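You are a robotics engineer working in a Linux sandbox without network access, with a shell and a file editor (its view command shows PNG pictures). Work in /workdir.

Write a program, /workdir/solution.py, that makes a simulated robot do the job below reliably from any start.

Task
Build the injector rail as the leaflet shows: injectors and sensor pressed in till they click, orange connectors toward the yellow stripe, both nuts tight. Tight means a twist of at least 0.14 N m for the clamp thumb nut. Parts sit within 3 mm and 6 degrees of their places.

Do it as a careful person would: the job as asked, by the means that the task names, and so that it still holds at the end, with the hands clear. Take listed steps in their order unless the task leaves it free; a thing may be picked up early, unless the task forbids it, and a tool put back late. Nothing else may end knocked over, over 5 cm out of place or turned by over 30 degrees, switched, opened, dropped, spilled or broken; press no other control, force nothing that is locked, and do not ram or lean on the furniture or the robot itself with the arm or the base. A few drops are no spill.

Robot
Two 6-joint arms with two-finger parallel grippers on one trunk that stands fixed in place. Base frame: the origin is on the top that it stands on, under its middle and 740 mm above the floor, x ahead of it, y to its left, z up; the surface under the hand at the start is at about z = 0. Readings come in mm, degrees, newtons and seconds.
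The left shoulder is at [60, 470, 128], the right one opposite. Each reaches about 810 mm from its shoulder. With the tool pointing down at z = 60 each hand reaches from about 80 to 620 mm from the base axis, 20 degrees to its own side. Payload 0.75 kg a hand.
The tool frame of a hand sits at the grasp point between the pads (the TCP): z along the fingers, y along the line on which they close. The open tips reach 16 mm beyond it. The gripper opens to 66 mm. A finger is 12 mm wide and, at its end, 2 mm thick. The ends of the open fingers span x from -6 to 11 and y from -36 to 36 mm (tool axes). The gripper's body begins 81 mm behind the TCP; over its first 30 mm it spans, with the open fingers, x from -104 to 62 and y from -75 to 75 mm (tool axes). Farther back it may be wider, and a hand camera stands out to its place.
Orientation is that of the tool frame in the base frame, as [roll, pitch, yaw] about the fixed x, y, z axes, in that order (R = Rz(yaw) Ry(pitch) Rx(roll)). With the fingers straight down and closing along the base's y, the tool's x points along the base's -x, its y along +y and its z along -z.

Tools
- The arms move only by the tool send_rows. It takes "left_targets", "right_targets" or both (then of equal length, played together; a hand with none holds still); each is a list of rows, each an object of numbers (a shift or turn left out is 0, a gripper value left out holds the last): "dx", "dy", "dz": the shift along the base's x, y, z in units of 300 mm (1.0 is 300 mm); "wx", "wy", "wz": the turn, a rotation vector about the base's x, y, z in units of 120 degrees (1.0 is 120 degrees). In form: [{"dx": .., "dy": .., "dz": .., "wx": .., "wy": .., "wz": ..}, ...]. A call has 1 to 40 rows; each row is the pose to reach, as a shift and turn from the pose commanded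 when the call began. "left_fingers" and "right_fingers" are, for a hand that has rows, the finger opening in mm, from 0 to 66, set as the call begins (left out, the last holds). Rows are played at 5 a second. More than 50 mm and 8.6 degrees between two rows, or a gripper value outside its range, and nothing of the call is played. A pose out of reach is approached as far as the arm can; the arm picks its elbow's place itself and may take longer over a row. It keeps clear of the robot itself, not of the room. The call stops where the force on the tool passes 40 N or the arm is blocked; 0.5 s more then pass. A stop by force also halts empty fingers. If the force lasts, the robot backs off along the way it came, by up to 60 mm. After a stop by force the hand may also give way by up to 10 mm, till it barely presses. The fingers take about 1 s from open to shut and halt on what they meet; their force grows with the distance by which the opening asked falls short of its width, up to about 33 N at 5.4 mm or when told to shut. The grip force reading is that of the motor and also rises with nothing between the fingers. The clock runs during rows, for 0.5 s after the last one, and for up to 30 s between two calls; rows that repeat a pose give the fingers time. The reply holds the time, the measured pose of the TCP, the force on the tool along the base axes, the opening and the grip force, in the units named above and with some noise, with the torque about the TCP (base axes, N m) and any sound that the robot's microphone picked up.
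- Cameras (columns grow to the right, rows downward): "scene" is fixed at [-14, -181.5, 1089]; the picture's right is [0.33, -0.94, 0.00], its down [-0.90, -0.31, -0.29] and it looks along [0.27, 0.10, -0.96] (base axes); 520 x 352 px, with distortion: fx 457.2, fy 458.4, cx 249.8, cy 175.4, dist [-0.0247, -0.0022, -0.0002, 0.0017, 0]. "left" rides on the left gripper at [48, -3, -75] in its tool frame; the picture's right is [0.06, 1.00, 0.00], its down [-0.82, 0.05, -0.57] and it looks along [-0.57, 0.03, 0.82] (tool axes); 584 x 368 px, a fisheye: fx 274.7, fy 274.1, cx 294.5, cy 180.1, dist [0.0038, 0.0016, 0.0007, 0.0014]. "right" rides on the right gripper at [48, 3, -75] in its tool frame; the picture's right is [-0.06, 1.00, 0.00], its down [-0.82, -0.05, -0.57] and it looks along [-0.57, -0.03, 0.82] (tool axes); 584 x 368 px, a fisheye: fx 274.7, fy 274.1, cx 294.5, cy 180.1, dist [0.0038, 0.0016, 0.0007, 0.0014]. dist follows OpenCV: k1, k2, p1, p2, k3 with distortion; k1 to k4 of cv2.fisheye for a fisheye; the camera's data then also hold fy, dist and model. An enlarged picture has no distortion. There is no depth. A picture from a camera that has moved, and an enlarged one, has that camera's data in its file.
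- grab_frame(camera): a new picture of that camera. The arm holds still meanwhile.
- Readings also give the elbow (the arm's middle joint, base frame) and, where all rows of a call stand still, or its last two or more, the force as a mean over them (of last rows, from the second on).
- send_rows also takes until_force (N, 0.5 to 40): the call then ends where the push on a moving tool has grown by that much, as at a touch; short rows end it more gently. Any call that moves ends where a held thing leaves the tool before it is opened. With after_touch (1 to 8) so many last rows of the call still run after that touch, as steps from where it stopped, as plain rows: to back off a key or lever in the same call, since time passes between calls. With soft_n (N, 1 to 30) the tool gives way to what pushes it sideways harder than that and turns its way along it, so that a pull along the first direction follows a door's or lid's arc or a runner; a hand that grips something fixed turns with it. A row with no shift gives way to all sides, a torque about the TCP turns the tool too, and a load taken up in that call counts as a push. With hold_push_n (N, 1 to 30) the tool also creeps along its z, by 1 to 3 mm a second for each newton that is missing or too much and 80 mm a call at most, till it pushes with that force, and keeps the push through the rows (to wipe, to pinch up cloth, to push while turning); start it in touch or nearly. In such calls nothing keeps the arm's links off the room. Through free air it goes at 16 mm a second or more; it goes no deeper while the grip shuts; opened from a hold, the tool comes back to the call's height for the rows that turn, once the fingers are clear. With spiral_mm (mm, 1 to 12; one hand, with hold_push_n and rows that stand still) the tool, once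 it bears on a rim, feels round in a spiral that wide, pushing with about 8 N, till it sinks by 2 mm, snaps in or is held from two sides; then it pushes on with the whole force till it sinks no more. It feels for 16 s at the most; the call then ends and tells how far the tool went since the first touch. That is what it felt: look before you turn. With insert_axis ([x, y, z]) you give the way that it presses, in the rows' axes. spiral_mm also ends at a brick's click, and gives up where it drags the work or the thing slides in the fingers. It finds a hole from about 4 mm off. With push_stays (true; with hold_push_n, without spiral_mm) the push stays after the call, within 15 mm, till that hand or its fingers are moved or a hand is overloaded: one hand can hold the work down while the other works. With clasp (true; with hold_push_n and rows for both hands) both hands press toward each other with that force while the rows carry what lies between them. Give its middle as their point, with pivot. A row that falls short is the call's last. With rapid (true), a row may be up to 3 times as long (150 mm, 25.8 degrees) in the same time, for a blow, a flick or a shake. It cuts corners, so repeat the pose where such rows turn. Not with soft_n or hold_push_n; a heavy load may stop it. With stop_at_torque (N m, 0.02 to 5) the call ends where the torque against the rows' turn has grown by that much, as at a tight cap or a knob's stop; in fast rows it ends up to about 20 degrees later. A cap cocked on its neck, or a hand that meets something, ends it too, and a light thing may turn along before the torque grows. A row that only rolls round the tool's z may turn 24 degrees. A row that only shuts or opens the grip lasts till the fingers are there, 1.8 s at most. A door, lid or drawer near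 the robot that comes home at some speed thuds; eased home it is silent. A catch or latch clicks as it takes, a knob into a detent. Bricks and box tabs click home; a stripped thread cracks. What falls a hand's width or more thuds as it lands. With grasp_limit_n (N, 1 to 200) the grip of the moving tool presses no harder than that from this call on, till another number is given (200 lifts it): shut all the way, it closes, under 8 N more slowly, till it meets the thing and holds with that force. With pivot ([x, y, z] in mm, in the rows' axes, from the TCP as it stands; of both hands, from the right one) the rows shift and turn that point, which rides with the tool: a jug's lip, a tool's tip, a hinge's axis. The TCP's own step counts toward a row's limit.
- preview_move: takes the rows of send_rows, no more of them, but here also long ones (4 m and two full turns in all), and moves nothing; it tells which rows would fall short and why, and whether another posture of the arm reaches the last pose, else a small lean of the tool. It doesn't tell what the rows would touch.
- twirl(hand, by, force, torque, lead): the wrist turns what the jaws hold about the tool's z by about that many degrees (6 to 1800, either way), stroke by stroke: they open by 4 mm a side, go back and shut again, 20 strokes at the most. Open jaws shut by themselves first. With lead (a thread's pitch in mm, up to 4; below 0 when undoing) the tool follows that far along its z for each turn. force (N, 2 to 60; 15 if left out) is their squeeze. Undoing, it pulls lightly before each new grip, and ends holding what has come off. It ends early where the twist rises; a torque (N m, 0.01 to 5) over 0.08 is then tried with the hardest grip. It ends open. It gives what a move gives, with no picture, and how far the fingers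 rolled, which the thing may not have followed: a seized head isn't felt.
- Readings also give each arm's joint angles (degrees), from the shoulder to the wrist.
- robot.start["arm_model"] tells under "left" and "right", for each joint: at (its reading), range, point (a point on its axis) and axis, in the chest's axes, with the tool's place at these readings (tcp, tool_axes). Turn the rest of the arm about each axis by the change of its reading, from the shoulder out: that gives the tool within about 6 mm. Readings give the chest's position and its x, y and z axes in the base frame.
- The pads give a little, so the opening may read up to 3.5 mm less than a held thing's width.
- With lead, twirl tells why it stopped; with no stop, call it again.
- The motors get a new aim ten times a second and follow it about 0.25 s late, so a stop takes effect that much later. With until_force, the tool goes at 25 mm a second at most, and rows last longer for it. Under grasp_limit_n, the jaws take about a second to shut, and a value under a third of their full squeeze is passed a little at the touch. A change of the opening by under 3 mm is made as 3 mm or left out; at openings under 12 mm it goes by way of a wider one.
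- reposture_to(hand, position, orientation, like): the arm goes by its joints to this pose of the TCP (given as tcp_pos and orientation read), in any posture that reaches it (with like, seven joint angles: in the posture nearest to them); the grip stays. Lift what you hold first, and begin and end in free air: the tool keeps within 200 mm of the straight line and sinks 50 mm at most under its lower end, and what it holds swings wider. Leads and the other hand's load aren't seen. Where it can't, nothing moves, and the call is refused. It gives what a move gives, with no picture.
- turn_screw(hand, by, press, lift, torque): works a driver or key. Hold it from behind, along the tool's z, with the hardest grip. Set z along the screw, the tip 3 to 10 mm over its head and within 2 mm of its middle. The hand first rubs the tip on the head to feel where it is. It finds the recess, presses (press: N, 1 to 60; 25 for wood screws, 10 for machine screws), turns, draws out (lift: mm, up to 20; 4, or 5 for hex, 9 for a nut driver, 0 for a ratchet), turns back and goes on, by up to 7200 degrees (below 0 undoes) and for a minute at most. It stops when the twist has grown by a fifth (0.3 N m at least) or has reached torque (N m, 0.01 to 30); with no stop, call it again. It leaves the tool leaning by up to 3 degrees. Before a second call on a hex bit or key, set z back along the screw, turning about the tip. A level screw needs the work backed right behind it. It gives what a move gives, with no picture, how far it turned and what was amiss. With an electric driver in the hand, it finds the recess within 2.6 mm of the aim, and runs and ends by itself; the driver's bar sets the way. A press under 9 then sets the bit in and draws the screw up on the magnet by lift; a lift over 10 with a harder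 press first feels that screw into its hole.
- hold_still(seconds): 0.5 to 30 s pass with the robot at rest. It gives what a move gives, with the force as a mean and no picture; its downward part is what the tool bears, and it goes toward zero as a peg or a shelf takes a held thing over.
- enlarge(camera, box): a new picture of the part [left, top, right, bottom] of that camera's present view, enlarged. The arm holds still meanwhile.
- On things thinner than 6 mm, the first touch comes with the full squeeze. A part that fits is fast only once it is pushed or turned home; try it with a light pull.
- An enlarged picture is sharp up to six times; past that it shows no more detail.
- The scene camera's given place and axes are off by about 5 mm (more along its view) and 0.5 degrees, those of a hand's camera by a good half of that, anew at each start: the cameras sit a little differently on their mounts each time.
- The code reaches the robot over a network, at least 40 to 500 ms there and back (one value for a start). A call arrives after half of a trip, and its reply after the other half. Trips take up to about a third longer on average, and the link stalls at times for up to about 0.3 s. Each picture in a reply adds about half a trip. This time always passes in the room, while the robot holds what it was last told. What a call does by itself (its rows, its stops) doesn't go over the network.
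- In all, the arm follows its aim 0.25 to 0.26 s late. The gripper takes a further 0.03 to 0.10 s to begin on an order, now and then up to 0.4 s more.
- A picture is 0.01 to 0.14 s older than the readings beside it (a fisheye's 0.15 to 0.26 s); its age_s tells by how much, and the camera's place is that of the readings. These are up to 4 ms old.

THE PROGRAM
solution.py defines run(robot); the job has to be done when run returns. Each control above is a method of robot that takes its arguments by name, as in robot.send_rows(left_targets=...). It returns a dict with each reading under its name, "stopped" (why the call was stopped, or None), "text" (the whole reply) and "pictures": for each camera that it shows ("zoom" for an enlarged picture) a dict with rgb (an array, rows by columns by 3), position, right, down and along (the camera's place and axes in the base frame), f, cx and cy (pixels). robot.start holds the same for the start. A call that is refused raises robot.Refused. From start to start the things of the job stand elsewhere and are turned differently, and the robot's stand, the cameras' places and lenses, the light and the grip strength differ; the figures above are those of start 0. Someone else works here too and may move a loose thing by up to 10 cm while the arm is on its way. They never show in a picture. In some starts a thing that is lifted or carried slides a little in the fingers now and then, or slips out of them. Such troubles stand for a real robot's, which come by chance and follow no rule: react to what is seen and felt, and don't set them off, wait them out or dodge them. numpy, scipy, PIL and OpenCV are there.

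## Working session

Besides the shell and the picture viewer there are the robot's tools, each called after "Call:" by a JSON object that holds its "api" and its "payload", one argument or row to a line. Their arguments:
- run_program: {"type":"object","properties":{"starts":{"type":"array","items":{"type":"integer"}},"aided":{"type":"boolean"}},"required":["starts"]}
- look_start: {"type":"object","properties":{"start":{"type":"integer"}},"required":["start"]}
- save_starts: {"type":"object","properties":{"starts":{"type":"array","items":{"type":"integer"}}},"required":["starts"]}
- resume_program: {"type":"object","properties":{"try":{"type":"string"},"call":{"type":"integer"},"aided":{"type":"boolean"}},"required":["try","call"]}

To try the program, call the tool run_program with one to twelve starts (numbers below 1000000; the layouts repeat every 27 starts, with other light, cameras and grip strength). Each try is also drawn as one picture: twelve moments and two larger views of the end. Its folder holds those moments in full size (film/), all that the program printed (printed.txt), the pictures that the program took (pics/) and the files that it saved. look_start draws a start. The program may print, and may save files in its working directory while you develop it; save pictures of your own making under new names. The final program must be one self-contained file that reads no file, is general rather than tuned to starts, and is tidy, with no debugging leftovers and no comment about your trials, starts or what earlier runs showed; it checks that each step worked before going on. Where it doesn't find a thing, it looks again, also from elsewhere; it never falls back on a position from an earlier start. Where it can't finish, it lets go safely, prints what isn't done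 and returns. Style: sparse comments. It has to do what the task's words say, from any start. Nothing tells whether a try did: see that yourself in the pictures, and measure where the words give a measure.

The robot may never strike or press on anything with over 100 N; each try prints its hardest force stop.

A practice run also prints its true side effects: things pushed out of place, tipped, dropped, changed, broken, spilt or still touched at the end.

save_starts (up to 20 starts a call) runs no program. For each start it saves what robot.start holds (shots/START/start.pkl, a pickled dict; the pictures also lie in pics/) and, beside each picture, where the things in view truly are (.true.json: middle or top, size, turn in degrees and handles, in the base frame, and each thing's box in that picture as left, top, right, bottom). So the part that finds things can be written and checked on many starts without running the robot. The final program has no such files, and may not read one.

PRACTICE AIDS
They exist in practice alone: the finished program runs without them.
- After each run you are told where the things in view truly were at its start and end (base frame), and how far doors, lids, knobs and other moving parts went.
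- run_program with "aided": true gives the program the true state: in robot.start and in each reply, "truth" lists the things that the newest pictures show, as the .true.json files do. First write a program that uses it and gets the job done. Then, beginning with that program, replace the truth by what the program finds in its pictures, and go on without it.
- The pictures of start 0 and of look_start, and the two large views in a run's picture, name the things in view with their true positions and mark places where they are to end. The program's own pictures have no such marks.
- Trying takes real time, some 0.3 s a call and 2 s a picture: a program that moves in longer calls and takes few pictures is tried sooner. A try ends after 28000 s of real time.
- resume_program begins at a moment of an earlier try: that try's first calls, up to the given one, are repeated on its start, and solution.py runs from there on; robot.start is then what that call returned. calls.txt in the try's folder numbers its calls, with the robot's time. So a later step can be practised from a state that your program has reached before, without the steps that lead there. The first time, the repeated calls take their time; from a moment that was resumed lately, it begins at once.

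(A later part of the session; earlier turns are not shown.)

```bash
cd /workdir; wc -l src/*.py; cat src/a_geom.py src/b_vision.py src/c_arm.py
```

```text
  140 src/a_geom.py
  136 src/b_vision.py
  224 src/c_arm.py
   69 src/d_room.py
  138 src/e_detect.py
   54 src/e_zcalib.py
   88 src/f_move.py
  105 src/g_plan.py
  236 src/h_find.py
  454 src/i_job.py
 1644 total
"""Builds the injector rail: seals, injectors, sensor, clamp bar and thumb nuts."""
import itertools
from contextlib import suppress

import cv2
import numpy as np
from numpy.linalg import inv, norm
from scipy.spatial import ConvexHull

# ---------------------------------------------------------------- geometry (mm, degrees)

X, Y, Z = np.eye(3)


def turn(vector):
    return cv2.Rodrigues(np.radians(np.asarray(vector, float)))[0]


def angles(R):
    return np.degrees(cv2.Rodrigues(np.ascontiguousarray(R[:3, :3]))[0].ravel())


def pose(R=None, p=None):
    T = np.eye(4)
    if R is not None:
        T[:3, :3] = R
    if p is not None:
        T[:3, 3] = p
    return T


def shift(x, y, z):
    return pose(None, (x, y, z))


def spin(vector):
    return pose(turn(vector))


def apply(T, points):
    return np.asarray(points) @ T[:3, :3].T + T[:3, 3]


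def unit(v):
    return v / (norm(v) + 1e-12)


def wrap(a):
    return (a + 180) % 360 - 180


def heading(v):
    return np.degrees(np.arctan2(v[1], v[0]))


def between(a, b):
    return np.degrees(np.arccos(np.clip(unit(a) @ unit(b), -1, 1)))


def swing(a, b):
    """The least turn that takes direction a to direction b."""
    return turn(unit(np.cross(a, b)) * between(a, b))


def nudge(T, x, centre=(0, 0, 0)):
    """T shifted by x[:3] and turned by x[3:] about its own point centre."""
    R, c = turn(x[3:]), apply(T, centre)
    return pose(R, c - R @ c + x[:3]) @ T


def difference(A, B, centre=(0, 0, 0)):
    return np.r_[apply(A, centre) - apply(B, centre), angles(A[:3, :3] @ B[:3, :3].T)]


def spread_along(R, sigmas):
    """The covariance of a pose whose shifts and turns along the axes R have these spreads."""
    A = np.kron(np.eye(2), R[:3, :3]) * sigmas
    return A @ A.T


def downward(yaw=0, pitch=0, roll=0):
    return turn(Z * yaw) @ np.diag([-1., 1, -1]) @ turn(Y * pitch) @ turn(X * roll)


def ring(r, z, x=0, y=0, n=40):
    a = np.arange(n) * 2 * np.pi / n
    return np.c_[x + r * np.cos(a), y + r * np.sin(a), np.full(n, z)]


class Solid:
    """A convex piece, or the rim of a hole; with a colour, its outline is looked for in pictures."""

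    def __init__(self, points, colour=None):
        self.points, self.colour = np.array(points, float), colour
        self.planes = np.unique(ConvexHull(self.points).equations.round(5), axis=0) if np.ptp(self.points[:, 2]) > .01 else None


def hole(r, z, colour, x=0):
    return Solid(ring(r, z, x), colour)


def lathe(profile, colour=None, x=0):
    return Solid(np.vstack([ring(r, z, x) for r, z in profile]), colour)


def rod(r, z0, z1, colour=None, x=0):
    return lathe([(r, z0), (r, z1)], colour, x)


def box(xs, ys, zs, colour=None):
    return Solid(list(itertools.product(xs, ys, zs)), colour)


# ---------------------------------------------------------------- the parts, each in its own frame

PORTS, STUDS, SENSOR_PORT = (-60, -20, 20, 60), (-94, 94), 128
RAIL_TOP, SHOULDER, STUD_TOP = 34, 75, 90
SHAPES = {
    'rail': [box((-108, 146), (-16.85, 16.85), (4, RAIL_TOP), 'red'), box((-80, 80), (-36, -24), (3.9, 4.1), 'yellow'),
             box((-125, 163), (-40, 40), (0, 3.8)), box((-138, -108), (-9, 9), (10, 28)), hole(5, RAIL_TOP, 'lit', SENSOR_PORT)]
            + [hole(9.2, RAIL_TOP, 'lit', x) for x in PORTS]
            + [rod(r, z0, z1, None, x) for x in STUDS for r, z0, z1 in ((6.3, RAIL_TOP, SHOULDER), (3, SHOULDER, STUD_TOP))],
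    'seal': [lathe([(8.2, 0), (9, .8), (9, 10.2), (8.2, 11)], 'green'), hole(5.35, 10.1, 'lit green')],
    'injector': [rod(5, 0, 26), lathe([(9.5, 25.8), (11.05, 27.4), (11.05, 30)], 'black'), rod(11, 30, 36.8),
                 lathe([(11.05, 36.8), (11.05, 58.9), (9.5, 60.5)], 'black'), lathe([(4.5, 60.5), (4.5, 77.3), (3.8, 78)], 'brass'),
                 box((-6.5, 6.5), (10, 25.1), (41.3, 54.2), 'orange')],
    'sensor': [lathe([(3.9, 0), (4.9, 1), (4.9, 14.2)], 'brass'), lathe([(9.8, 14.2), (10.35, 14.8), (10.35, 18.4), (9.8, 19)], 'brass'),
               lathe([(8.4, 19), (10.35, 21), (10.35, 35.9), (8.1, 38.2)], 'blue'), lathe([(5.9, 38.2), (5.9, 45.5), (5.4, 46)], 'black')],
    'bar': [box((-106, 106), (-11, 11), (0, 8), 'steel')] + [hole(5.4, 8, 'lit', x) for x in PORTS] + [hole(3.5, 8, 'lit', x) for x in STUDS],
    'nut': [lathe([(10.5, 4.7), (11, 5.2), (11, 15.5), (10.5, 16)], 'brass'), rod(8, 0, 4.7), hole(3.3, 16, 'lit')],
}


def fingers(opening, tips_only=False):
    blade = [(16, (-1.65, 8.3), (0, 1.85)), (-20, (-16.4, 16.9), (4.6, 13.8))] + [(-48, (-28, 27), (6, 29))] * (not tips_only)
    slide = [(-52, (-28, 10), (8, 70)), (-80, (-28, 27), (8, 70))]
    return [Solid([(x, s * (opening / 2 + y), z) for z, xs, ys in levels for x in xs for y in ys], 'black')
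            for levels in [blade] + [slide] * (not tips_only) for s in (-1, 1)]


# ---------------------------------------------------------------- pictures


class Picture:
    def __init__(self, data):
        self.data, self.rgb, self.f = data, data['rgb'], data['f']
        self.given = pose(np.array([data['right'], data['down'], data['along']]).T, data['position'])
        self.pose = self.given
        self.maps = {}

    def project(self, points):
        """Pixels of points in the camera's frame."""
        c, d = np.atleast_2d(points), self.data
        r = np.hypot(c[:, 0], c[:, 1]) + 1e-9
        if d.get('model') == 'fisheye':
            t = np.arctan2(r, c[:, 2])
            gain = t * np.polyval(np.r_[d['dist'][::-1], 1], t * t) / r
        else:
            gain = 1 / np.maximum(c[:, 2], 1e-3)
            if 'dist' in d:
                gain = gain * np.polyval([d['dist'][1], d['dist'][0], 1], np.minimum(r * gain, 1) ** 2)
        return c[:, :2] * gain[:, None] * [self.f, d.get('fy', self.f)] + [d['cx'], d['cy']]

    def feature(self, colour):
        """A map that is higher on that colour than on what surrounds it."""
        if colour not in self.maps:
            image = cv2.GaussianBlur(self.rgb.astype('f4'), (0, 0), .8) + 12
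            R, G, B = (image / 100).transpose(2, 0, 1)
            r, g, b = np.log(image).transpose(2, 0, 1)
            self.maps[colour] = {'red': R - G, 'lit': r, 'lit green': g, 'green': 1.5 * (g - r), 'orange': 1.5 * (R - G), 'blue': b - r,
                                 'brass': 2 * (G - B), 'yellow': G - B, 'black': -(r + g + b) / 3, 'steel': 3 * (b - r),
                                 'wood': 3 * (r - b)}[colour]
        return self.maps[colour]

    def edges(self, pixels, normals, colours, blur):
        """How sharply each colour falls off outward at pixels (points x trials x 2), from -1 to 1."""
        out = np.zeros(pixels.shape[:2], 'f4')
        for colour in set(colours):
            key, rows = (colour, round(blur, 1)), colours == colour
            if key not in self.maps:
                soft = cv2.GaussianBlur(self.feature(colour), (0, 0), blur)
                self.maps[key] = np.dstack([cv2.Sobel(soft, -1, 1, 0), cv2.Sobel(soft, -1, 0, 1)]) * np.float32(-.31 * np.hypot(blur, 1.2))
            slope = cv2.remap(self.maps[key], pixels[rows].astype('f4'), None, cv2.INTER_LINEAR)
            out[rows] = (slope * normals[rows, None]).sum(2)
        return out / (np.abs(out) + .15)


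def hidden(points, eye, solids, margin):
    out = np.zeros(len(points), bool)
    for s in solids:
        if s.planes is not None:
            a = points @ s.planes[:, :3].T + s.planes[:, 3] - margin
            b = (eye - points) @ s.planes[:, :3].T
            t = -a / np.where(np.abs(b) < 1e-9, 1e-9, b)
            out |= np.where(b < 0, t, 0).max(1).clip(0) < np.where(b >= 0, t, 1).min(1)
    return out


def outline(shape, T, picture, screens=()):
    """The visible outline of a shape at T in the camera's frame: points, pixels, outward normals, colours."""
    P, D, C = [np.zeros((0, 3))], [np.zeros((0, 3))], []
    for s in shape:
        c = apply(T, s.points)
        if s.colour is None or c[:, 2].max() < 20:
            continue
        hull = cv2.convexHull((1000 * c[:, :2] / c[:, 2:].clip(5)).astype('f4'), returnPoints=False)[:, 0]
        a, b = s.points[hull], s.points[np.roll(hull, -1)]
        length = norm(b - a, axis=1)
        end = np.cumsum(length)
        n = int(np.clip(end[-1] * picture.f / norm(c, axis=1).min() / 6, 16, 300))
        at = (np.arange(n) + .5) * end[-1] / n
        k = np.searchsorted(end, at)
        along = (b - a)[k] / length[k, None]
        P.append(b[k] - along * (end[k] - at)[:, None])
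        D.append(-along if s.planes is None else along)
        C += [s.colour] * n
    P, D, C = np.vstack(P), np.vstack(D), np.array(C, str)
    c = apply(T, P)
    u = picture.project(c)
    t = picture.project(apply(T, P + .05 * D)) - u
    N = np.c_[t[:, 1], -t[:, 0]] / (norm(t, axis=1)[:, None] + 1e-12)
    keep = (c[:, 2] > 10) & (u > 4).all(1) & (u < np.array(picture.rgb.shape[1::-1]) - 5).all(1)
    keep[keep] = ~hidden((P + Z * np.char.startswith(C, 'lit')[:, None])[keep], inv(T)[:3, 3], shape, -.15)
    for solids, S in screens:
        keep[keep] = ~hidden(apply(inv(S), c[keep]), inv(S)[:3, 3], solids, .4)
    return P[keep], u[keep], N[keep], C[keep]


class Fit:
    """Fits a shape's outline to a picture, from a guess with the given spread (mm, degrees; base axes).

    T is the pose in the base frame, count the outline's points in view, score the share of them found within slack,
    info how well the picture fixes the pose, and spread the doubt that is left.
    """

    def __init__(self, shape, guess, picture, screens=(), reach=6., spread=(5, 5, 5, 3, 3, 3), centre=None, slack=.25):
        self.T, self.score, self.count, self.centre = guess, 0., 0, np.zeros(3)
        eye = inv(picture.pose)
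        screens = [(solids, eye @ S) for solids, S in screens]
        P, u, N, C = outline(shape, eye @ guess, picture, screens)
        if len(P) < 12:
            return
        self.centre = centre = P.mean(0) if centre is None else np.asarray(centre, float)
        scale = picture.f / norm(apply(eye @ guess, centre))
        prior = np.diag(1 / np.array(spread, float) ** 2) if np.ndim(spread) == 1 else inv(spread)
        T = guess
        if reach * scale > 5:
            step = max(1.2, reach * scale / 25)
            g = np.arange(-reach * scale, reach * scale + .1, step)
            grid = np.stack(np.meshgrid(g, g), -1).reshape(-1, 2)
            score = picture.edges(u[:, None] + grid, N, C, max(step, .5 * scale)).clip(0).mean(0)
            best = grid[(score * (1 - .15 * (grid ** 2).sum(1) / (reach * scale) ** 2)).argmax()]
            c = apply(guess, centre)
            J = (picture.project(apply(eye, c + np.eye(3))) - picture.project(apply(eye, c))).T
            T = shift(*np.linalg.solve(100 * J.T @ J + prior[:3, :3], 100 * J.T @ best)) @ guess
        for span in np.maximum(np.array([2.5, 2, 1.3, .8, .5, .4]).clip(0, reach) * scale, [4, 4, 3, 3, 2.5, 2]):
            P, u, N, C = outline(shape, eye @ T, picture, screens)
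            if len(P) < 12:
                return
            t = np.linspace(-span, span, 41)
            S = picture.edges(u[:, None] + t[:, None] * N[:, None], N, C, max(.7, span / 8))
            S[:, 1:-1] *= (S[:, 1:-1] >= S[:, :-2]) & (S[:, 1:-1] > S[:, 2:])
            S = S[:, 1:-1] * (1 - .4 * (t[1:-1] / span) ** 2)
            d, sure = t[1:-1][S.argmax(1)], (2 * S.max(1) - .3).clip(0, 1)
            J = np.stack([((picture.project(apply(eye @ nudge(T, .01 * e, centre), P)) - u) * N).sum(1) * 100 for e in np.eye(6)], 1)
            pull, x = prior @ difference(T, guess, centre), np.zeros(6)
            for tolerance in span / np.array([1, 2, 3, 4]):
                H = J.T * sure / (1 + ((d - J @ x) / tolerance) ** 2) ** 2 / max(2, span / 2) ** 2
                x = np.linalg.solve(H @ J + prior, H @ d - pull)
            T = nudge(T, x, centre)
        found = (sure > .2) & (np.abs(d - J @ x) < max(1.2, slack * scale, picture.f / 650))
        self.shares = {colour: found[C == colour].mean() for colour in set(C)}
        self.score = np.average(list(self.shares.values()), weights=[(C == colour).sum() ** .5 for colour in self.shares])
        self.T, self.count, self.info, self.spread = T, len(P), H @ J, inv(H @ J + prior)


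# ---------------------------------------------------------------- the arms

UPPER_ARM, FOREARM, HAND, CRANK = 305.94, 300., 199.8, 11.31
LOWEST, HIGHEST = np.array([-165, -95, 30, -165, 12, -170]), np.array([165, 66, 172, 165, 123, 170])
# A soft joint's command less its angle, as it turns down and up: by friction alone, and per 100 mm of lever under gravity.
LAG = np.array([[-.16, -.35, -.63, -.14, -.24, -.18], [.14, .38, .05, .14, .16, .1]])
SAG = np.array([[0, -.52, 0, -.46, -.18, 0], [0, -.15, 0, -.46, -.26, 0]])
STIFFNESS = np.array([2.9, 4.2, 7.2, 1.5, 4.5, .7])  # N m per degree
SHOULDER_JOINT, ROLL_JOINT = np.eye(6)[[1, 5]]


class Trouble(Exception):
    """A step did not work out."""


class Stopped(Trouble):
    """The robot broke a move off."""


class Missing(Trouble):
    """A thing is not to be seen where it was."""


def skeleton(q):
    """Elbow, wrist and tool pose, from the shoulder."""
    R = turn(Z * q[0])
    elbow = (R @ turn(Y * (q[1] + CRANK)))[:, 2] * UPPER_ARM
    R = R @ turn(Y * (q[1] + q[2]))
    wrist = elbow + R[:, 2] * FOREARM
    R = R @ turn(Z * q[3]) @ turn(Y * q[4]) @ turn(Z * q[5])
    return elbow, wrist, pose(R, wrist + R[:, 2] * HAND)


def joints(T):
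    """The joint angles for one tool pose, or for a stack of them."""
    x, y, z = np.moveaxis(T[..., :3, 3] - T[..., :3, 2] * HAND, -1, 0)
    waist = np.arctan2(y, x)
    bend = np.arccos(np.clip((x * x + y * y + z * z - UPPER_ARM ** 2 - FOREARM ** 2) / (2 * UPPER_ARM * FOREARM), -1, 1))
    lean = np.arctan2(np.hypot(x, y), z) - np.arctan2(FOREARM * np.sin(bend), UPPER_ARM + FOREARM * np.cos(bend))
    a, b, c = np.moveaxis(T[..., :3, :3], (-2, -1), (0, 1))
    a, b = np.cos(waist) * a + np.sin(waist) * b, np.cos(waist) * b - np.sin(waist) * a
    a, c = np.cos(lean + bend) * a - np.sin(lean + bend) * c, np.sin(lean + bend) * a + np.cos(lean + bend) * c
    q = np.stack([waist, lean, bend, np.arctan2(b[2], a[2]), np.arccos(np.clip(c[2], -1, 1)), np.arctan2(c[1], -c[0])], -1)
    return np.degrees(q) + (0, -CRANK, CRANK, 0, 0, 0)


def levers(q):
    elbow, wrist, T = skeleton(q)
    forearm, side = unit(wrist - elbow), turn(Z * q[0])[:, 1]
    hand = np.cross(Z, T[:3, 2])
    return np.array([0, np.cross(Z, .2 * elbow + .8 * wrist + 50 * T[:3, 2]) @ side / 100, 0, hand @ forearm, hand @ unit(np.cross(forearm, T[:3, 2])), 0])


class Arm:
    """Poses are true ones: the readings, put right by error (joint offsets, base shift, camera mount)."""

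    def __init__(self, robot, side):
        self.robot, self.side, self.sign = robot, side, 1 if side == 'left' else -1
        self.base = shift(60, 470 * self.sign, 128)
        self.error = np.zeros(15)
        self.lens = Picture(robot.start['pictures'][side])
        self.note(robot.start)
        self.bracket = inv(self.tool) @ self.lens.given
        self.lag, self.heard = LAG.copy(), ''
        self.held, self.hold, self.taken_at, self.parked = None, None, None, False
        self.recall()

    def note(self, reply):
        r, p, y = reply[self.side + '_orientation']
        self.q = joints(inv(self.base) @ pose(turn(Z * y) @ turn(Y * p) @ turn(X * r), reply[self.side + '_tcp_pos']))
        self.carrier = None
        self.opening, self.force, self.torque = (np.array(reply[self.side + key]) for key in ('_opening', '_force', '_ft_torque'))
        self.reply = reply

    def recall(self):
        """Works out the commanded posture from the motors' effort, after the robot has changed it."""
        self.aim, self.doubt = self.pushing(self.q, -self.force, -self.torque), 1.

    def tool_at(self, q, error=None):
        e = self.error if error is None else error
        return shift(*e[6:9]) @ self.base @ skeleton(q + e[:6])[2]

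    def mount(self, error=None):
        e = self.error if error is None else error
        return self.bracket @ pose(turn(e[12:]), e[9:12])

    @property
    def tool(self):
        return self.tool_at(self.q)

    def solve(self, T):
        return wrap(joints(shift(*-self.error[6:9] - self.base[:3, 3]) @ T) - self.error[:6])

    def reaches(self, T, spare=0):
        q = self.solve(T)
        return bool((q > LOWEST + spare).all() and (q < HIGHEST - spare).all())

    def play(self, path, opening=None, **options):
        """Commands joint postures as rows; false if they ended at the torque asked for."""
        for first in range(0, len(path), 40):
            start, rows = skeleton(self.aim)[2], []
            for q in path[first:first + 40]:
                d = difference(skeleton(q)[2], start) / np.repeat((300, 120), 3)
                rows.append(dict(zip(('dx', 'dy', 'dz', 'wx', 'wy', 'wz'), d.tolist())))
            if opening is not None:
                options[self.side + '_fingers'] = float(opening)
            self.note(self.robot.send_rows(**{self.side + '_targets': rows}, **options))
            self.aim = q
            self.heard += self.reply['text'].partition('heard:')[2].partition('\n')[0]
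            why = self.reply['stopped']
            if why:
                log('  STOP', why, self.force, self.reply[self.side + '_ft_torque']) #dev
                self.note(self.robot.send_rows(**{self.side + '_targets': [{}] * 2}))
                self.recall()
                if 'stop_at_torque' not in options:
                    raise Stopped('the %s arm was stopped: %s' % (self.side, why))
                return False
        return True

    def steps(self, a, b, pace=40.):
        """Postures from a to b, evenly by the joints, none more than pace mm from the last."""
        n = 1
        while True:
            path = [a + (b - a) * k / n for k in range(n + 1)]
            poses = [skeleton(q)[2] for q in path]
            moves = np.array([difference(B, A) for A, B in zip(poses, poses[1:])])
            over = max(norm(moves[:, :3], axis=1).max() / pace, norm(moves[:, 3:], axis=1).max() / 7.5)
            if over <= 1:
                return path[1:]
            n = int(n * over) + 1

    def lead(self, q, way):
        """The command that brings the joints to q, each turning its way (-1, 1) or resting within its friction (0)."""
        low, high = self.lag + SAG * levers(q)
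        return q + (low + high) / 2 + way * (high - low) / 2

    def jacobian(self, q, point=(0, 0, 0)):
        return np.array([difference(self.tool_at(q + .01 * e), self.tool_at(q), point) * 100 for e in np.eye(6)]).T

    def pushing(self, q, force, torque=(0, 0, 0), point=(0, 0, 0)):
        """The command with which the tool's point, blocked at q, presses with this force."""
        return self.lead(q, 0) + np.r_[np.degrees(force) / 1000, torque] @ self.jacobian(q, point) / STIFFNESS

    def drive(self, goals, pace=40., learn=.12, relax=True):
        """Goes through these postures and comes to rest in the last; from its miss it learns the joints' lag."""
        path, last, aim, way = [], self.q, self.aim, np.zeros(6)
        for q in goals:
            if q is not last:
                way = np.sign(q - last) * (np.abs(q - last) > .02)
            ahead = self.lead(q, way)
            path += self.steps(aim, ahead, pace)
            last, aim = q, ahead
        self.play(path + [aim, aim] + [self.lead(last, 0)] * relax)
        miss = (last - self.q).clip(-.7, .7) * np.abs(way)
        self.lag = (self.lag + learn * miss * np.array([way < 0, way > 0])).clip(LAG - .9, LAG + .9)
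        if learn:
            self.aim, self.doubt = self.aim - .5 * self.doubt * miss, .6 * self.doubt

    def line(self, T, pace=12., **options):
        start = self.tool
        d = difference(T, start)
        n = int(max(norm(d[:3]) / pace, norm(d[3:]) / 6)) + 1
        self.drive([self.solve(nudge(start, d * k / n)) for k in range(1, n + 1)], **options)

    def settle(self, T, point=(0, 0, 0), across=.6, along=1.2, tilt=1., tries=12):
        """Brings the tool's point to its place in T, with as few joints as will do; along is the slack on the shoulder's arc."""
        if tries and norm(difference(T, self.tool, point)[:3]) > 4:
            self.line(T, 6)
        arc = self.jacobian(self.q, point)[:, 1]
        weight = (np.eye(6) - np.outer(arc / arc[2] * (1, 1, 0, 1, 1, 1), np.eye(6)[2])) / np.c_[[across, across, along, tilt, tilt, tilt]]
        for left in range(tries, -1, -1):
            d = weight @ difference(T, self.tool, point)
            good = max(norm(d[:2]), abs(d[2]), norm(d[3:])) < 1
            if good or not left:
                return good
            J = weight @ self.jacobian(self.q, point)
            choices = []
            for moving in itertools.product((0, 1), repeat=6):
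                change = np.linalg.lstsq(J * moving, d, rcond=None)[0] * moving
                choices.append((norm(d - J @ change) ** 2 + .006 * ((J * moving) ** 2).sum(), change))
            change = min(choices[1:], key=lambda c: c[0])[1]
            self.drive([self.q + change], learn=.4)

    def dipped(self, q, depth, point=(0, 0, 0)):
        """The posture that is lower by the shoulder alone: the other joints stay stuck, so the tool keeps its line."""
        return q - SHOULDER_JOINT * depth / self.jacobian(q, point)[2, 1]

    def dip(self, depth, point=(0, 0, 0), **options):
        self.drive([self.dipped(self.q, depth, point)], pace=2.5, learn=0, **options)

    def push(self, force, point=(0, 0, 0)):
        aim = self.pushing(self.q, -Z * force, point=point)
        self.play(self.steps(self.aim, aim, 4) + [aim] * 2)

    def roll(self, angle, pace=22., **options):
        """Turns the last joint alone, to that angle."""
        aim = self.aim + ROLL_JOINT * (angle - self.q[5])
        return self.play(list(np.linspace(self.aim, aim, int(abs(angle - self.q[5]) / pace) + 2)[1:]) + [aim] * 2, **options)

    def grip(self, opening, force=200, rows=2):
        self.play([self.aim] * rows, opening, grasp_limit_n=force)

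    def look(self, point=None, size=150):
        """A picture from the hand: the whole view, or size mm round a point."""
        if point is None:
            picture = Picture(self.robot.grab_frame(camera=self.side)['pictures'][self.side])
        else:
            c = apply(inv(self.tool @ self.mount()), point)
            height, width = self.lens.rgb.shape[:2]
            half = np.clip(self.lens.f * np.arctan2(size / 2, norm(c)), 45, height / 2 - 1)
            u = self.lens.project(c)[0].clip(half, (width - half - 1, height - half - 1))
            picture = Picture(self.robot.enlarge(camera=self.side, box=np.r_[u - half, u + half].tolist())['pictures']['zoom'])
        if self.carrier is None:
            self.carrier = inv(picture.given) @ self.base @ skeleton(self.q)[2]
        self.q = picture.q = joints(inv(self.base) @ picture.given @ self.carrier)
        picture.pose = self.tool @ self.mount()
        return picture

    def view(self, point, distance, R, above=0):
        """The tool pose with axes R whose camera sees a point from that far, so many degrees above the picture's middle."""
        camera = pose(R) @ self.mount() @ spin(X * above)
        return pose(R, point - camera[:3, 2] * distance - camera[:3, 3])
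```

```bash
cd /workdir; cat src/d_room.py src/e_detect.py src/e_zcalib.py
```

```text
# ---------------------------------------------------------------- what stands in the way

SHAPES['long block'] = [box((-100, 100), (-35, 35), (0, 32), 'wood')]
SHAPES['square block'] = [box((-30, 30), (-30, 30), (0, 20), 'wood')]
SHAPES['leaflet'] = [Solid([(x, y, z) for x in (-215, 215) for y, z in ((-6, 0), (134, 275), (197, 0))])]
SHAPES['pole'] = [rod(48, 0, 50), Solid(np.vstack([ring(32, 40), ring(60, 700, -150)]))]
SHAPES['foot'] = [rod(108, 0, 22), rod(62, 0, 170)]


def lattice(xs, ys, zs, gap):
    axes = [np.linspace(a, b, int(abs(b - a) / gap) + 2) for a, b in (xs, ys, zs)]
    P = np.array(list(itertools.product(*axes)))
    return P[((P == P.min(0)) | (P == P.max(0))).any(1)]


def cloud(shape, gap=5):
    """Points on the edges and faces of a shape."""
    out = []
    for s in shape:
        if s.planes is not None and len(s.points) == 8:
            out.append(lattice(*zip(s.points.min(0), s.points.max(0)), gap))
        elif s.planes is not None:
            low, high = s.points[:40:4], s.points[-40::4]
            out += [s.points[::4]] + [low + (high - low) * t for t in np.linspace(0, 1, int((high - low)[0, 2] / gap) + 2)]
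    return np.vstack(out)


HAND_BODY = np.vstack([lattice((-30, 30), (-76, 76), (-112, -74), 12), lattice((30, 63), (-10, 10), (-95, -66), 10),
                       lattice((-105, -40), (-23, 23), (-140, -80), 14), lattice((-35, 35), (-35, 35), (-230, -112), 20)])
FINGER = np.array([(np.interp(-z, (-16, 20, 48, 74), np.array((-1.7, -16.4, -28, -22)) * (1 - a) + np.array((8.3, 16.9, 27, 22)) * a),
                    np.interp(-z, (-16, 20, 48, 74), np.array((0, 4, 6, 6)) * (1 - b) + np.array((2, 14, 24, 25)) * b), z)
                   for z in np.arange(16, -75, -4.5) for a in np.linspace(0, 1, 3 if z > 0 else 7) for b in (0, 1)])


def hand_points(opening):
    one = FINGER + Y * opening / 2
    return np.vstack([one, one * (1, -1, 1), HAND_BODY])


class Thing:
    def __init__(self, kind, T):
        self.kind, self.T, self.shape = kind, T, SHAPES[kind]
        self.seat = None  # its pose on the rail, once it has been stood there
        corners = np.vstack([s.points for s in self.shape])
        self.centre = (corners.min(0) + corners.max(0)) / 2
        self.radius = norm(corners - self.centre, axis=1).max()
        self.cloud = cloud(self.shape)

    @property
    def middle(self):
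        return apply(self.T, self.centre)

    def bottom(self, T):
        return apply(T, self.cloud)[:, 2].min()

    def distance(self, points, limit=30.):
        points = points[norm(points - self.middle, axis=1) < self.radius + limit]
        if len(points):
            points = apply(inv(self.T), points)
            for s in self.shape:
                if s.planes is not None:
                    limit = min(limit, (points @ s.planes[:, :3].T + s.planes[:, 3]).max(1).min())
        return limit


def clearance(points, things, limit=30.):
    return min([limit] + [t.distance(points, limit) for t in things])


# ---------------------------------------------------------------- spotting things by their colours

# Redness and yellowness, against the table's, at a colour's paler and deeper end; tolerance; least brightness.
TINTS = {'red': ((.45, -.08), (1.2, -.1), .16, -1.5), 'orange': ((.33, .35), (.6, .85), .12, -1.2), 'yellow': ((.07, .55), (.1, 1.2), .12, -.8),
         'brass': ((.08, .29), (.2, .7), .07, -1), 'wood': ((.1, .14), (.13, .2), .05, -.7), 'green': ((-.28, .12), (-.9, .45), .15, -1.5),
         'blue': ((-.25, -.4), (-.55, -.9), .15, -1.2), 'steel': ((-.06, -.12), (-.1, -.24), .05, -.6), 'white': ((-.03, -.09), (-.06, -.14), .05, -.1)}


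def patch(xs, ys, z):
    return np.array(list(itertools.product(xs, ys, [z])), float)


def border(x0, x1, y0, y1, z, out):
    """Points round a rectangle, that far outside it: as many at its ends as along its sides."""
    xs, ys = np.linspace(x0, x1, 7)[1:-1], np.linspace(y0, y1, 7)[1:-1]
    return np.vstack([patch(xs, (y0 - out, y1 + out), z), patch((x0 - out, x1 + out), ys, z)])


def lying(radius, roll=0):
    return shift(0, 0, radius) @ spin(Y * 90) @ spin(Z * roll)


FACE = spin(X * 63.2)
# For each kind: where it shows which colour, or does not; the first colour is the one to go by.
LOOKS = {
    'leaflet': [('white', apply(FACE, border(-210, 210, 0, 297, 0, -9))), ('not white', apply(FACE, border(-210, 210, 0, 297, 0, 14))),
                ('not white', patch(range(-200, 201, 50), [-8], 0)), ('white', apply(FACE, patch(range(-200, 201, 50), [8], 0)))],
    'rail': [('red', border(-108, 146, -17, 17, 32, -4)), ('not red', border(-108, 146, -17, 17, 20, 12)), ('yellow', patch(range(-72, 73, 18), [-32], 4))],
    'long block': [('wood', border(-100, 100, -35, 35, 30, -4)), ('not wood', border(-100, 100, -35, 35, 24, 7))],
    'square block': [('wood', border(-30, 30, -30, 30, 18, -4)), ('not wood', border(-30, 30, -30, 30, 14, 7))],
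    'bar': [('steel', border(-106, 106, -11, 11, 8, -3)), ('not steel', border(-106, 106, -11, 11, 6, 5)), ('not steel', patch(PORTS, [0], 8))],
    'injector': [('orange', patch((-3, 3), (16, 21), 48)), ('black', np.vstack([ring(8, z, n=6) for z in (44, 56)])),
                 ('brass', np.vstack([ring(1.5, z, n=2) for z in (67, 74)])), ('not black', ring(18, 50, n=6))],
    'sensor': [('blue', np.vstack([ring(5, z, n=4) for z in (25, 33)])), ('brass', np.vstack([ring(2, 5, n=3), ring(4, 14, n=3)])), ('black', ring(2, 43, n=3))],
    'nut': [('brass', ring(7.5, 13, n=8)), ('not brass', ring(17, 10, n=10)), ('not black', ring(17, 10, n=10))],
    'seal': [('green', ring(6.5, 7, n=8)), ('not green', ring(15, 5, n=8))],
}
RESTS = {'injector': [lying(11, -10), lying(11, 190), shift(0, 0, 3)], 'sensor': [lying(10.4)], 'seal': [np.eye(4)], 'nut': [np.eye(4)]}
TABLE = np.stack(np.meshgrid(np.arange(-60., 720, 4), np.arange(-680., 681, 4), [0.], indexing='ij'), -1)[:, :, 0]


class View:
    """A wide picture as maps of colours; fingers, arms and the leaflet are left out."""

    def __init__(self, picture, leaflets=()):
        self.picture, self.eye = picture, inv(picture.pose)
        r, g, b = np.log(cv2.GaussianBlur(picture.rgb.astype('f4'), (0, 0), .6) + 8).transpose(2, 0, 1)
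        tone = np.dstack([r - g, g - b, (r + g + b) / 3])
        self.clear = np.pad(np.ones(np.array(r.shape) - 2, 'f4'), 1)
        for leaflet in leaflets:
            corners = leaflet.shape[0].points
            edges = np.vstack([np.linspace(p, q, 9) for p, q in itertools.combinations(corners, 2)])
            c = apply(self.eye @ leaflet.T, edges)
            if (c[:, 2] > 0).any():
                outer = cv2.convexHull(picture.project(c[c[:, 2] > 0]).astype('i4'))
                cv2.fillConvexPoly(self.clear, outer, 0)
        at, weight = self.pixels(TABLE[25:120:2, 40:-40:2].reshape(-1, 3))
        table = tone[at][weight > 0] if (weight > 0).sum() > 30 else tone.reshape(-1, 3)
        tone -= np.median(table[table[:, 2] > np.percentile(table[:, 2], 85) - .5], 0)
        self.maps = {'black': (-(tone[..., 2] + .5) / .3).clip(0, 1)}
        for colour, (pale, deep, tolerance, darkest) in TINTS.items():
            d, span = tone[..., :2] - pale, np.subtract(deep, pale)
            d -= (d @ span / (span @ span)).clip(0, 1)[..., None] * span
            self.maps[colour] = np.exp(-(d ** 2).sum(2) / tolerance ** 2) * ((tone[..., 2] - darkest) / .2).clip(0, 1)
        for colour in ('steel', 'white'):
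            self.maps[colour][picture.rgb.min(2) > 238] = 1
        self.maps.update({'not ' + colour: 1 - m for colour, m in self.maps.items()})
        bulk = cv2.morphologyEx((self.maps['black'] > .3).astype('u1'), cv2.MORPH_OPEN, np.ones((25, 25)))
        for _ in range(12):
            bulk = cv2.dilate(bulk, np.ones((5, 5))) & (self.maps['black'] > .1)
        self.clear *= 1 - cv2.dilate(bulk, np.ones((3, 3)))

    def pixels(self, points):
        """Where points show, and how well: near and steep is best."""
        c = apply(self.eye, points)
        u = (self.picture.project(c) + .5).clip(0, np.array(self.clear.shape[::-1]) - 1).astype(int)
        at = u[:, 1], u[:, 0]
        return at, self.clear[at] * (c[:, 2] > 10) * (400 * self.picture.pose[2, 3] / (c * c).sum(1)) ** 6


def shown(views, colour, points):
    """The share of those points (along the last axis but one) in sight that show a colour."""
    total, weight = 0, 1e-12
    for view in views:
        at, w = view.pixels(points.reshape(-1, 3))
        total, weight = total + w * view.maps[colour][at], weight + w
    share, seen = (total / weight).reshape(points.shape[:-1]), (weight > 1e-9).reshape(points.shape[:-1])
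    return share.mean(-1) / (.8 * seen.mean(-1) + .2)


def ground(points, things):
    """The height of the flat tops under these points."""
    top = np.zeros(points.shape[:-1])
    for thing in things:
        p = apply(inv(thing.T), points)
        for s in thing.shape:
            low, high = s.points.min(0), s.points.max(0)
            if len(s.points) == 8 and high[0] - low[0] > 50:
                top = np.maximum(top, ((p > low) & (p < high))[..., :2].all(-1) * (high[2] + thing.T[2, 3]))
    return top


def spot(kind, views, supports=(), near=None):
    """Where the views show things of a kind, on the table or on the supports: (score, pose), best first."""
    chance, found = np.random.default_rng(0), []
    level = ground(TABLE, supports)
    for rest in RESTS.get(kind, [np.eye(4)]):
        key = apply(rest, LOOKS[kind][0][1].mean(0))
        rest = shift(-key[0], -key[1], 0) @ rest
        probes = [(colour, apply(rest, points)) for colour, points in LOOKS[kind]]
        radius = max(norm(points[:, :2], axis=1).max() for _, points in probes)
        size = np.ptp(probes[0][1][:, :2], axis=0).prod() / 16
        mask = (shown(views, probes[0][0], (TABLE + Z * (level + key[2])[..., None])[:, :, None]) > .35).astype('u1')
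        count, labels = cv2.connectedComponents(cv2.dilate(mask, np.ones((3, 3))))

        def judge(H):
            c, s = np.cos(H[:, 3:]), np.sin(H[:, 3:])
            shares = [shown(views, colour, H[:, None, :3] + np.dstack([c * p[:, 0] - s * p[:, 1], s * p[:, 0] + c * p[:, 1], 0 * c + p[:, 2]]))
                      for colour, p in probes]
            return np.sqrt(shares[0] * np.prod(np.array(shares[1:]) + .03, 0) ** (1 / (len(shares) - 1)))

        for label in range(1, count):
            if mask[labels == label].sum() < max(2, size / 5):
                continue
            cells = np.c_[TABLE[labels == label][:, :2], level[labels == label]]
            n = int(radius * 30)
            H = np.c_[cells[chance.integers(len(cells), size=n)], chance.uniform(0, 2 * np.pi, n)]
            if near is not None:
                H = np.r_[apply(near, key * (1, 1, 0)), np.radians(heading(near[:3, 0]))] + chance.normal(0, (12, 12, 0, .03), (500, 4))
            for sigma in np.array([6, 4, 2.5, 1.5, 1]) * max(.5, radius / 70):
                H = np.repeat(H[np.argsort(-judge(H))[:12]], 20, 0)
                H[np.arange(240) % 20 > 0] += chance.normal(0, sigma * np.array([1, 1, 0, 1 / radius]), (228, 4))
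            scores = judge(H)
            x, y, z, yaw = H[scores.argmax()]
            found.append((scores.max(), shift(x, y, z) @ spin(Z * np.degrees(yaw)) @ rest))
    return sorted(found, key=lambda f: -f[0])


# ---------------------------------------------------------------- calibration


class Calibration:
    """A Kalman filter over both arms' errors and the rail's place (x, y, z, turn)."""

    def __init__(self, arms, rail):
        self.arms, self.rail = arms, rail
        spread = [1.2, .6, .6, 3, 2.5, 3, 2, 2, 1.5, 2.5, 2.5, 3.5, .3, .3, .3]
        self.x, self.P = np.zeros(34), np.diag(np.r_[spread, spread, 1, 1, 1, 1]) ** 2
        self.place_rail(rail.T)

    def place_rail(self, T, spread=(12, 12, .3, 2)):
        self.x[30:] = T[0, 3], T[1, 3], 0, heading(T[:3, 0])
        self.P[30:], self.P[:, 30:] = 0, 0
        self.P[30:, 30:] = np.diag(spread) ** 2
        self.publish()

    def publish(self):
        self.arms[0].error, self.arms[1].error = self.x[:15], self.x[15:30]
        self.rail.T = pose(turn(Z * self.x[33]), self.x[30:33])

    def linearised(self, arm, picture, T, centre, own_fingers=False):
        """How far T, as seen in the picture, is from what the state foretells, and how that changes with the state."""
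        seen, first = inv(picture.pose) @ T, 15 * self.arms.index(arm)

        def miss(x):
            tool = arm.tool_at(picture.q, x[first:first + 15])
            foretold = tool if own_fingers else pose(turn(Z * x[33]), x[30:33])
            return difference(tool @ arm.mount(x[first:first + 15]) @ seen, foretold, centre)

        now = miss(self.x)
        return now, np.array([(miss(self.x + .01 * e) - now) * 100 for e in np.eye(34)]).T

    def update(self, arm, picture, fit, own_fingers=False):
        miss, J = self.linearised(arm, picture, fit.T, fit.centre, own_fingers)
        noise = 4 * inv(fit.info + 1e-4 * np.eye(6)) + np.diag([.25, .25, .3, .12, .12, .12]) ** 2
        S = J @ self.P @ J.T + noise
        if miss @ inv(S) @ miss > 60:
            return False
        K = self.P @ J.T @ inv(S)
        self.x, self.P = self.x - K @ miss, self.P - K @ J @ self.P
        self.publish()
        return True

    def follow(self, arm, picture, fit, play=1.):
        """Learns from a sight of the rail, which may have slid a little, or else have been moved."""
        self.P[30:, 30:] += np.diag([.7, .7, 0, .3]) ** 2 * play
        if not self.update(arm, picture, fit):
            log('  RAIL MOVED') #dev
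            self.place_rail(fit.T)
            self.update(arm, picture, fit)
```

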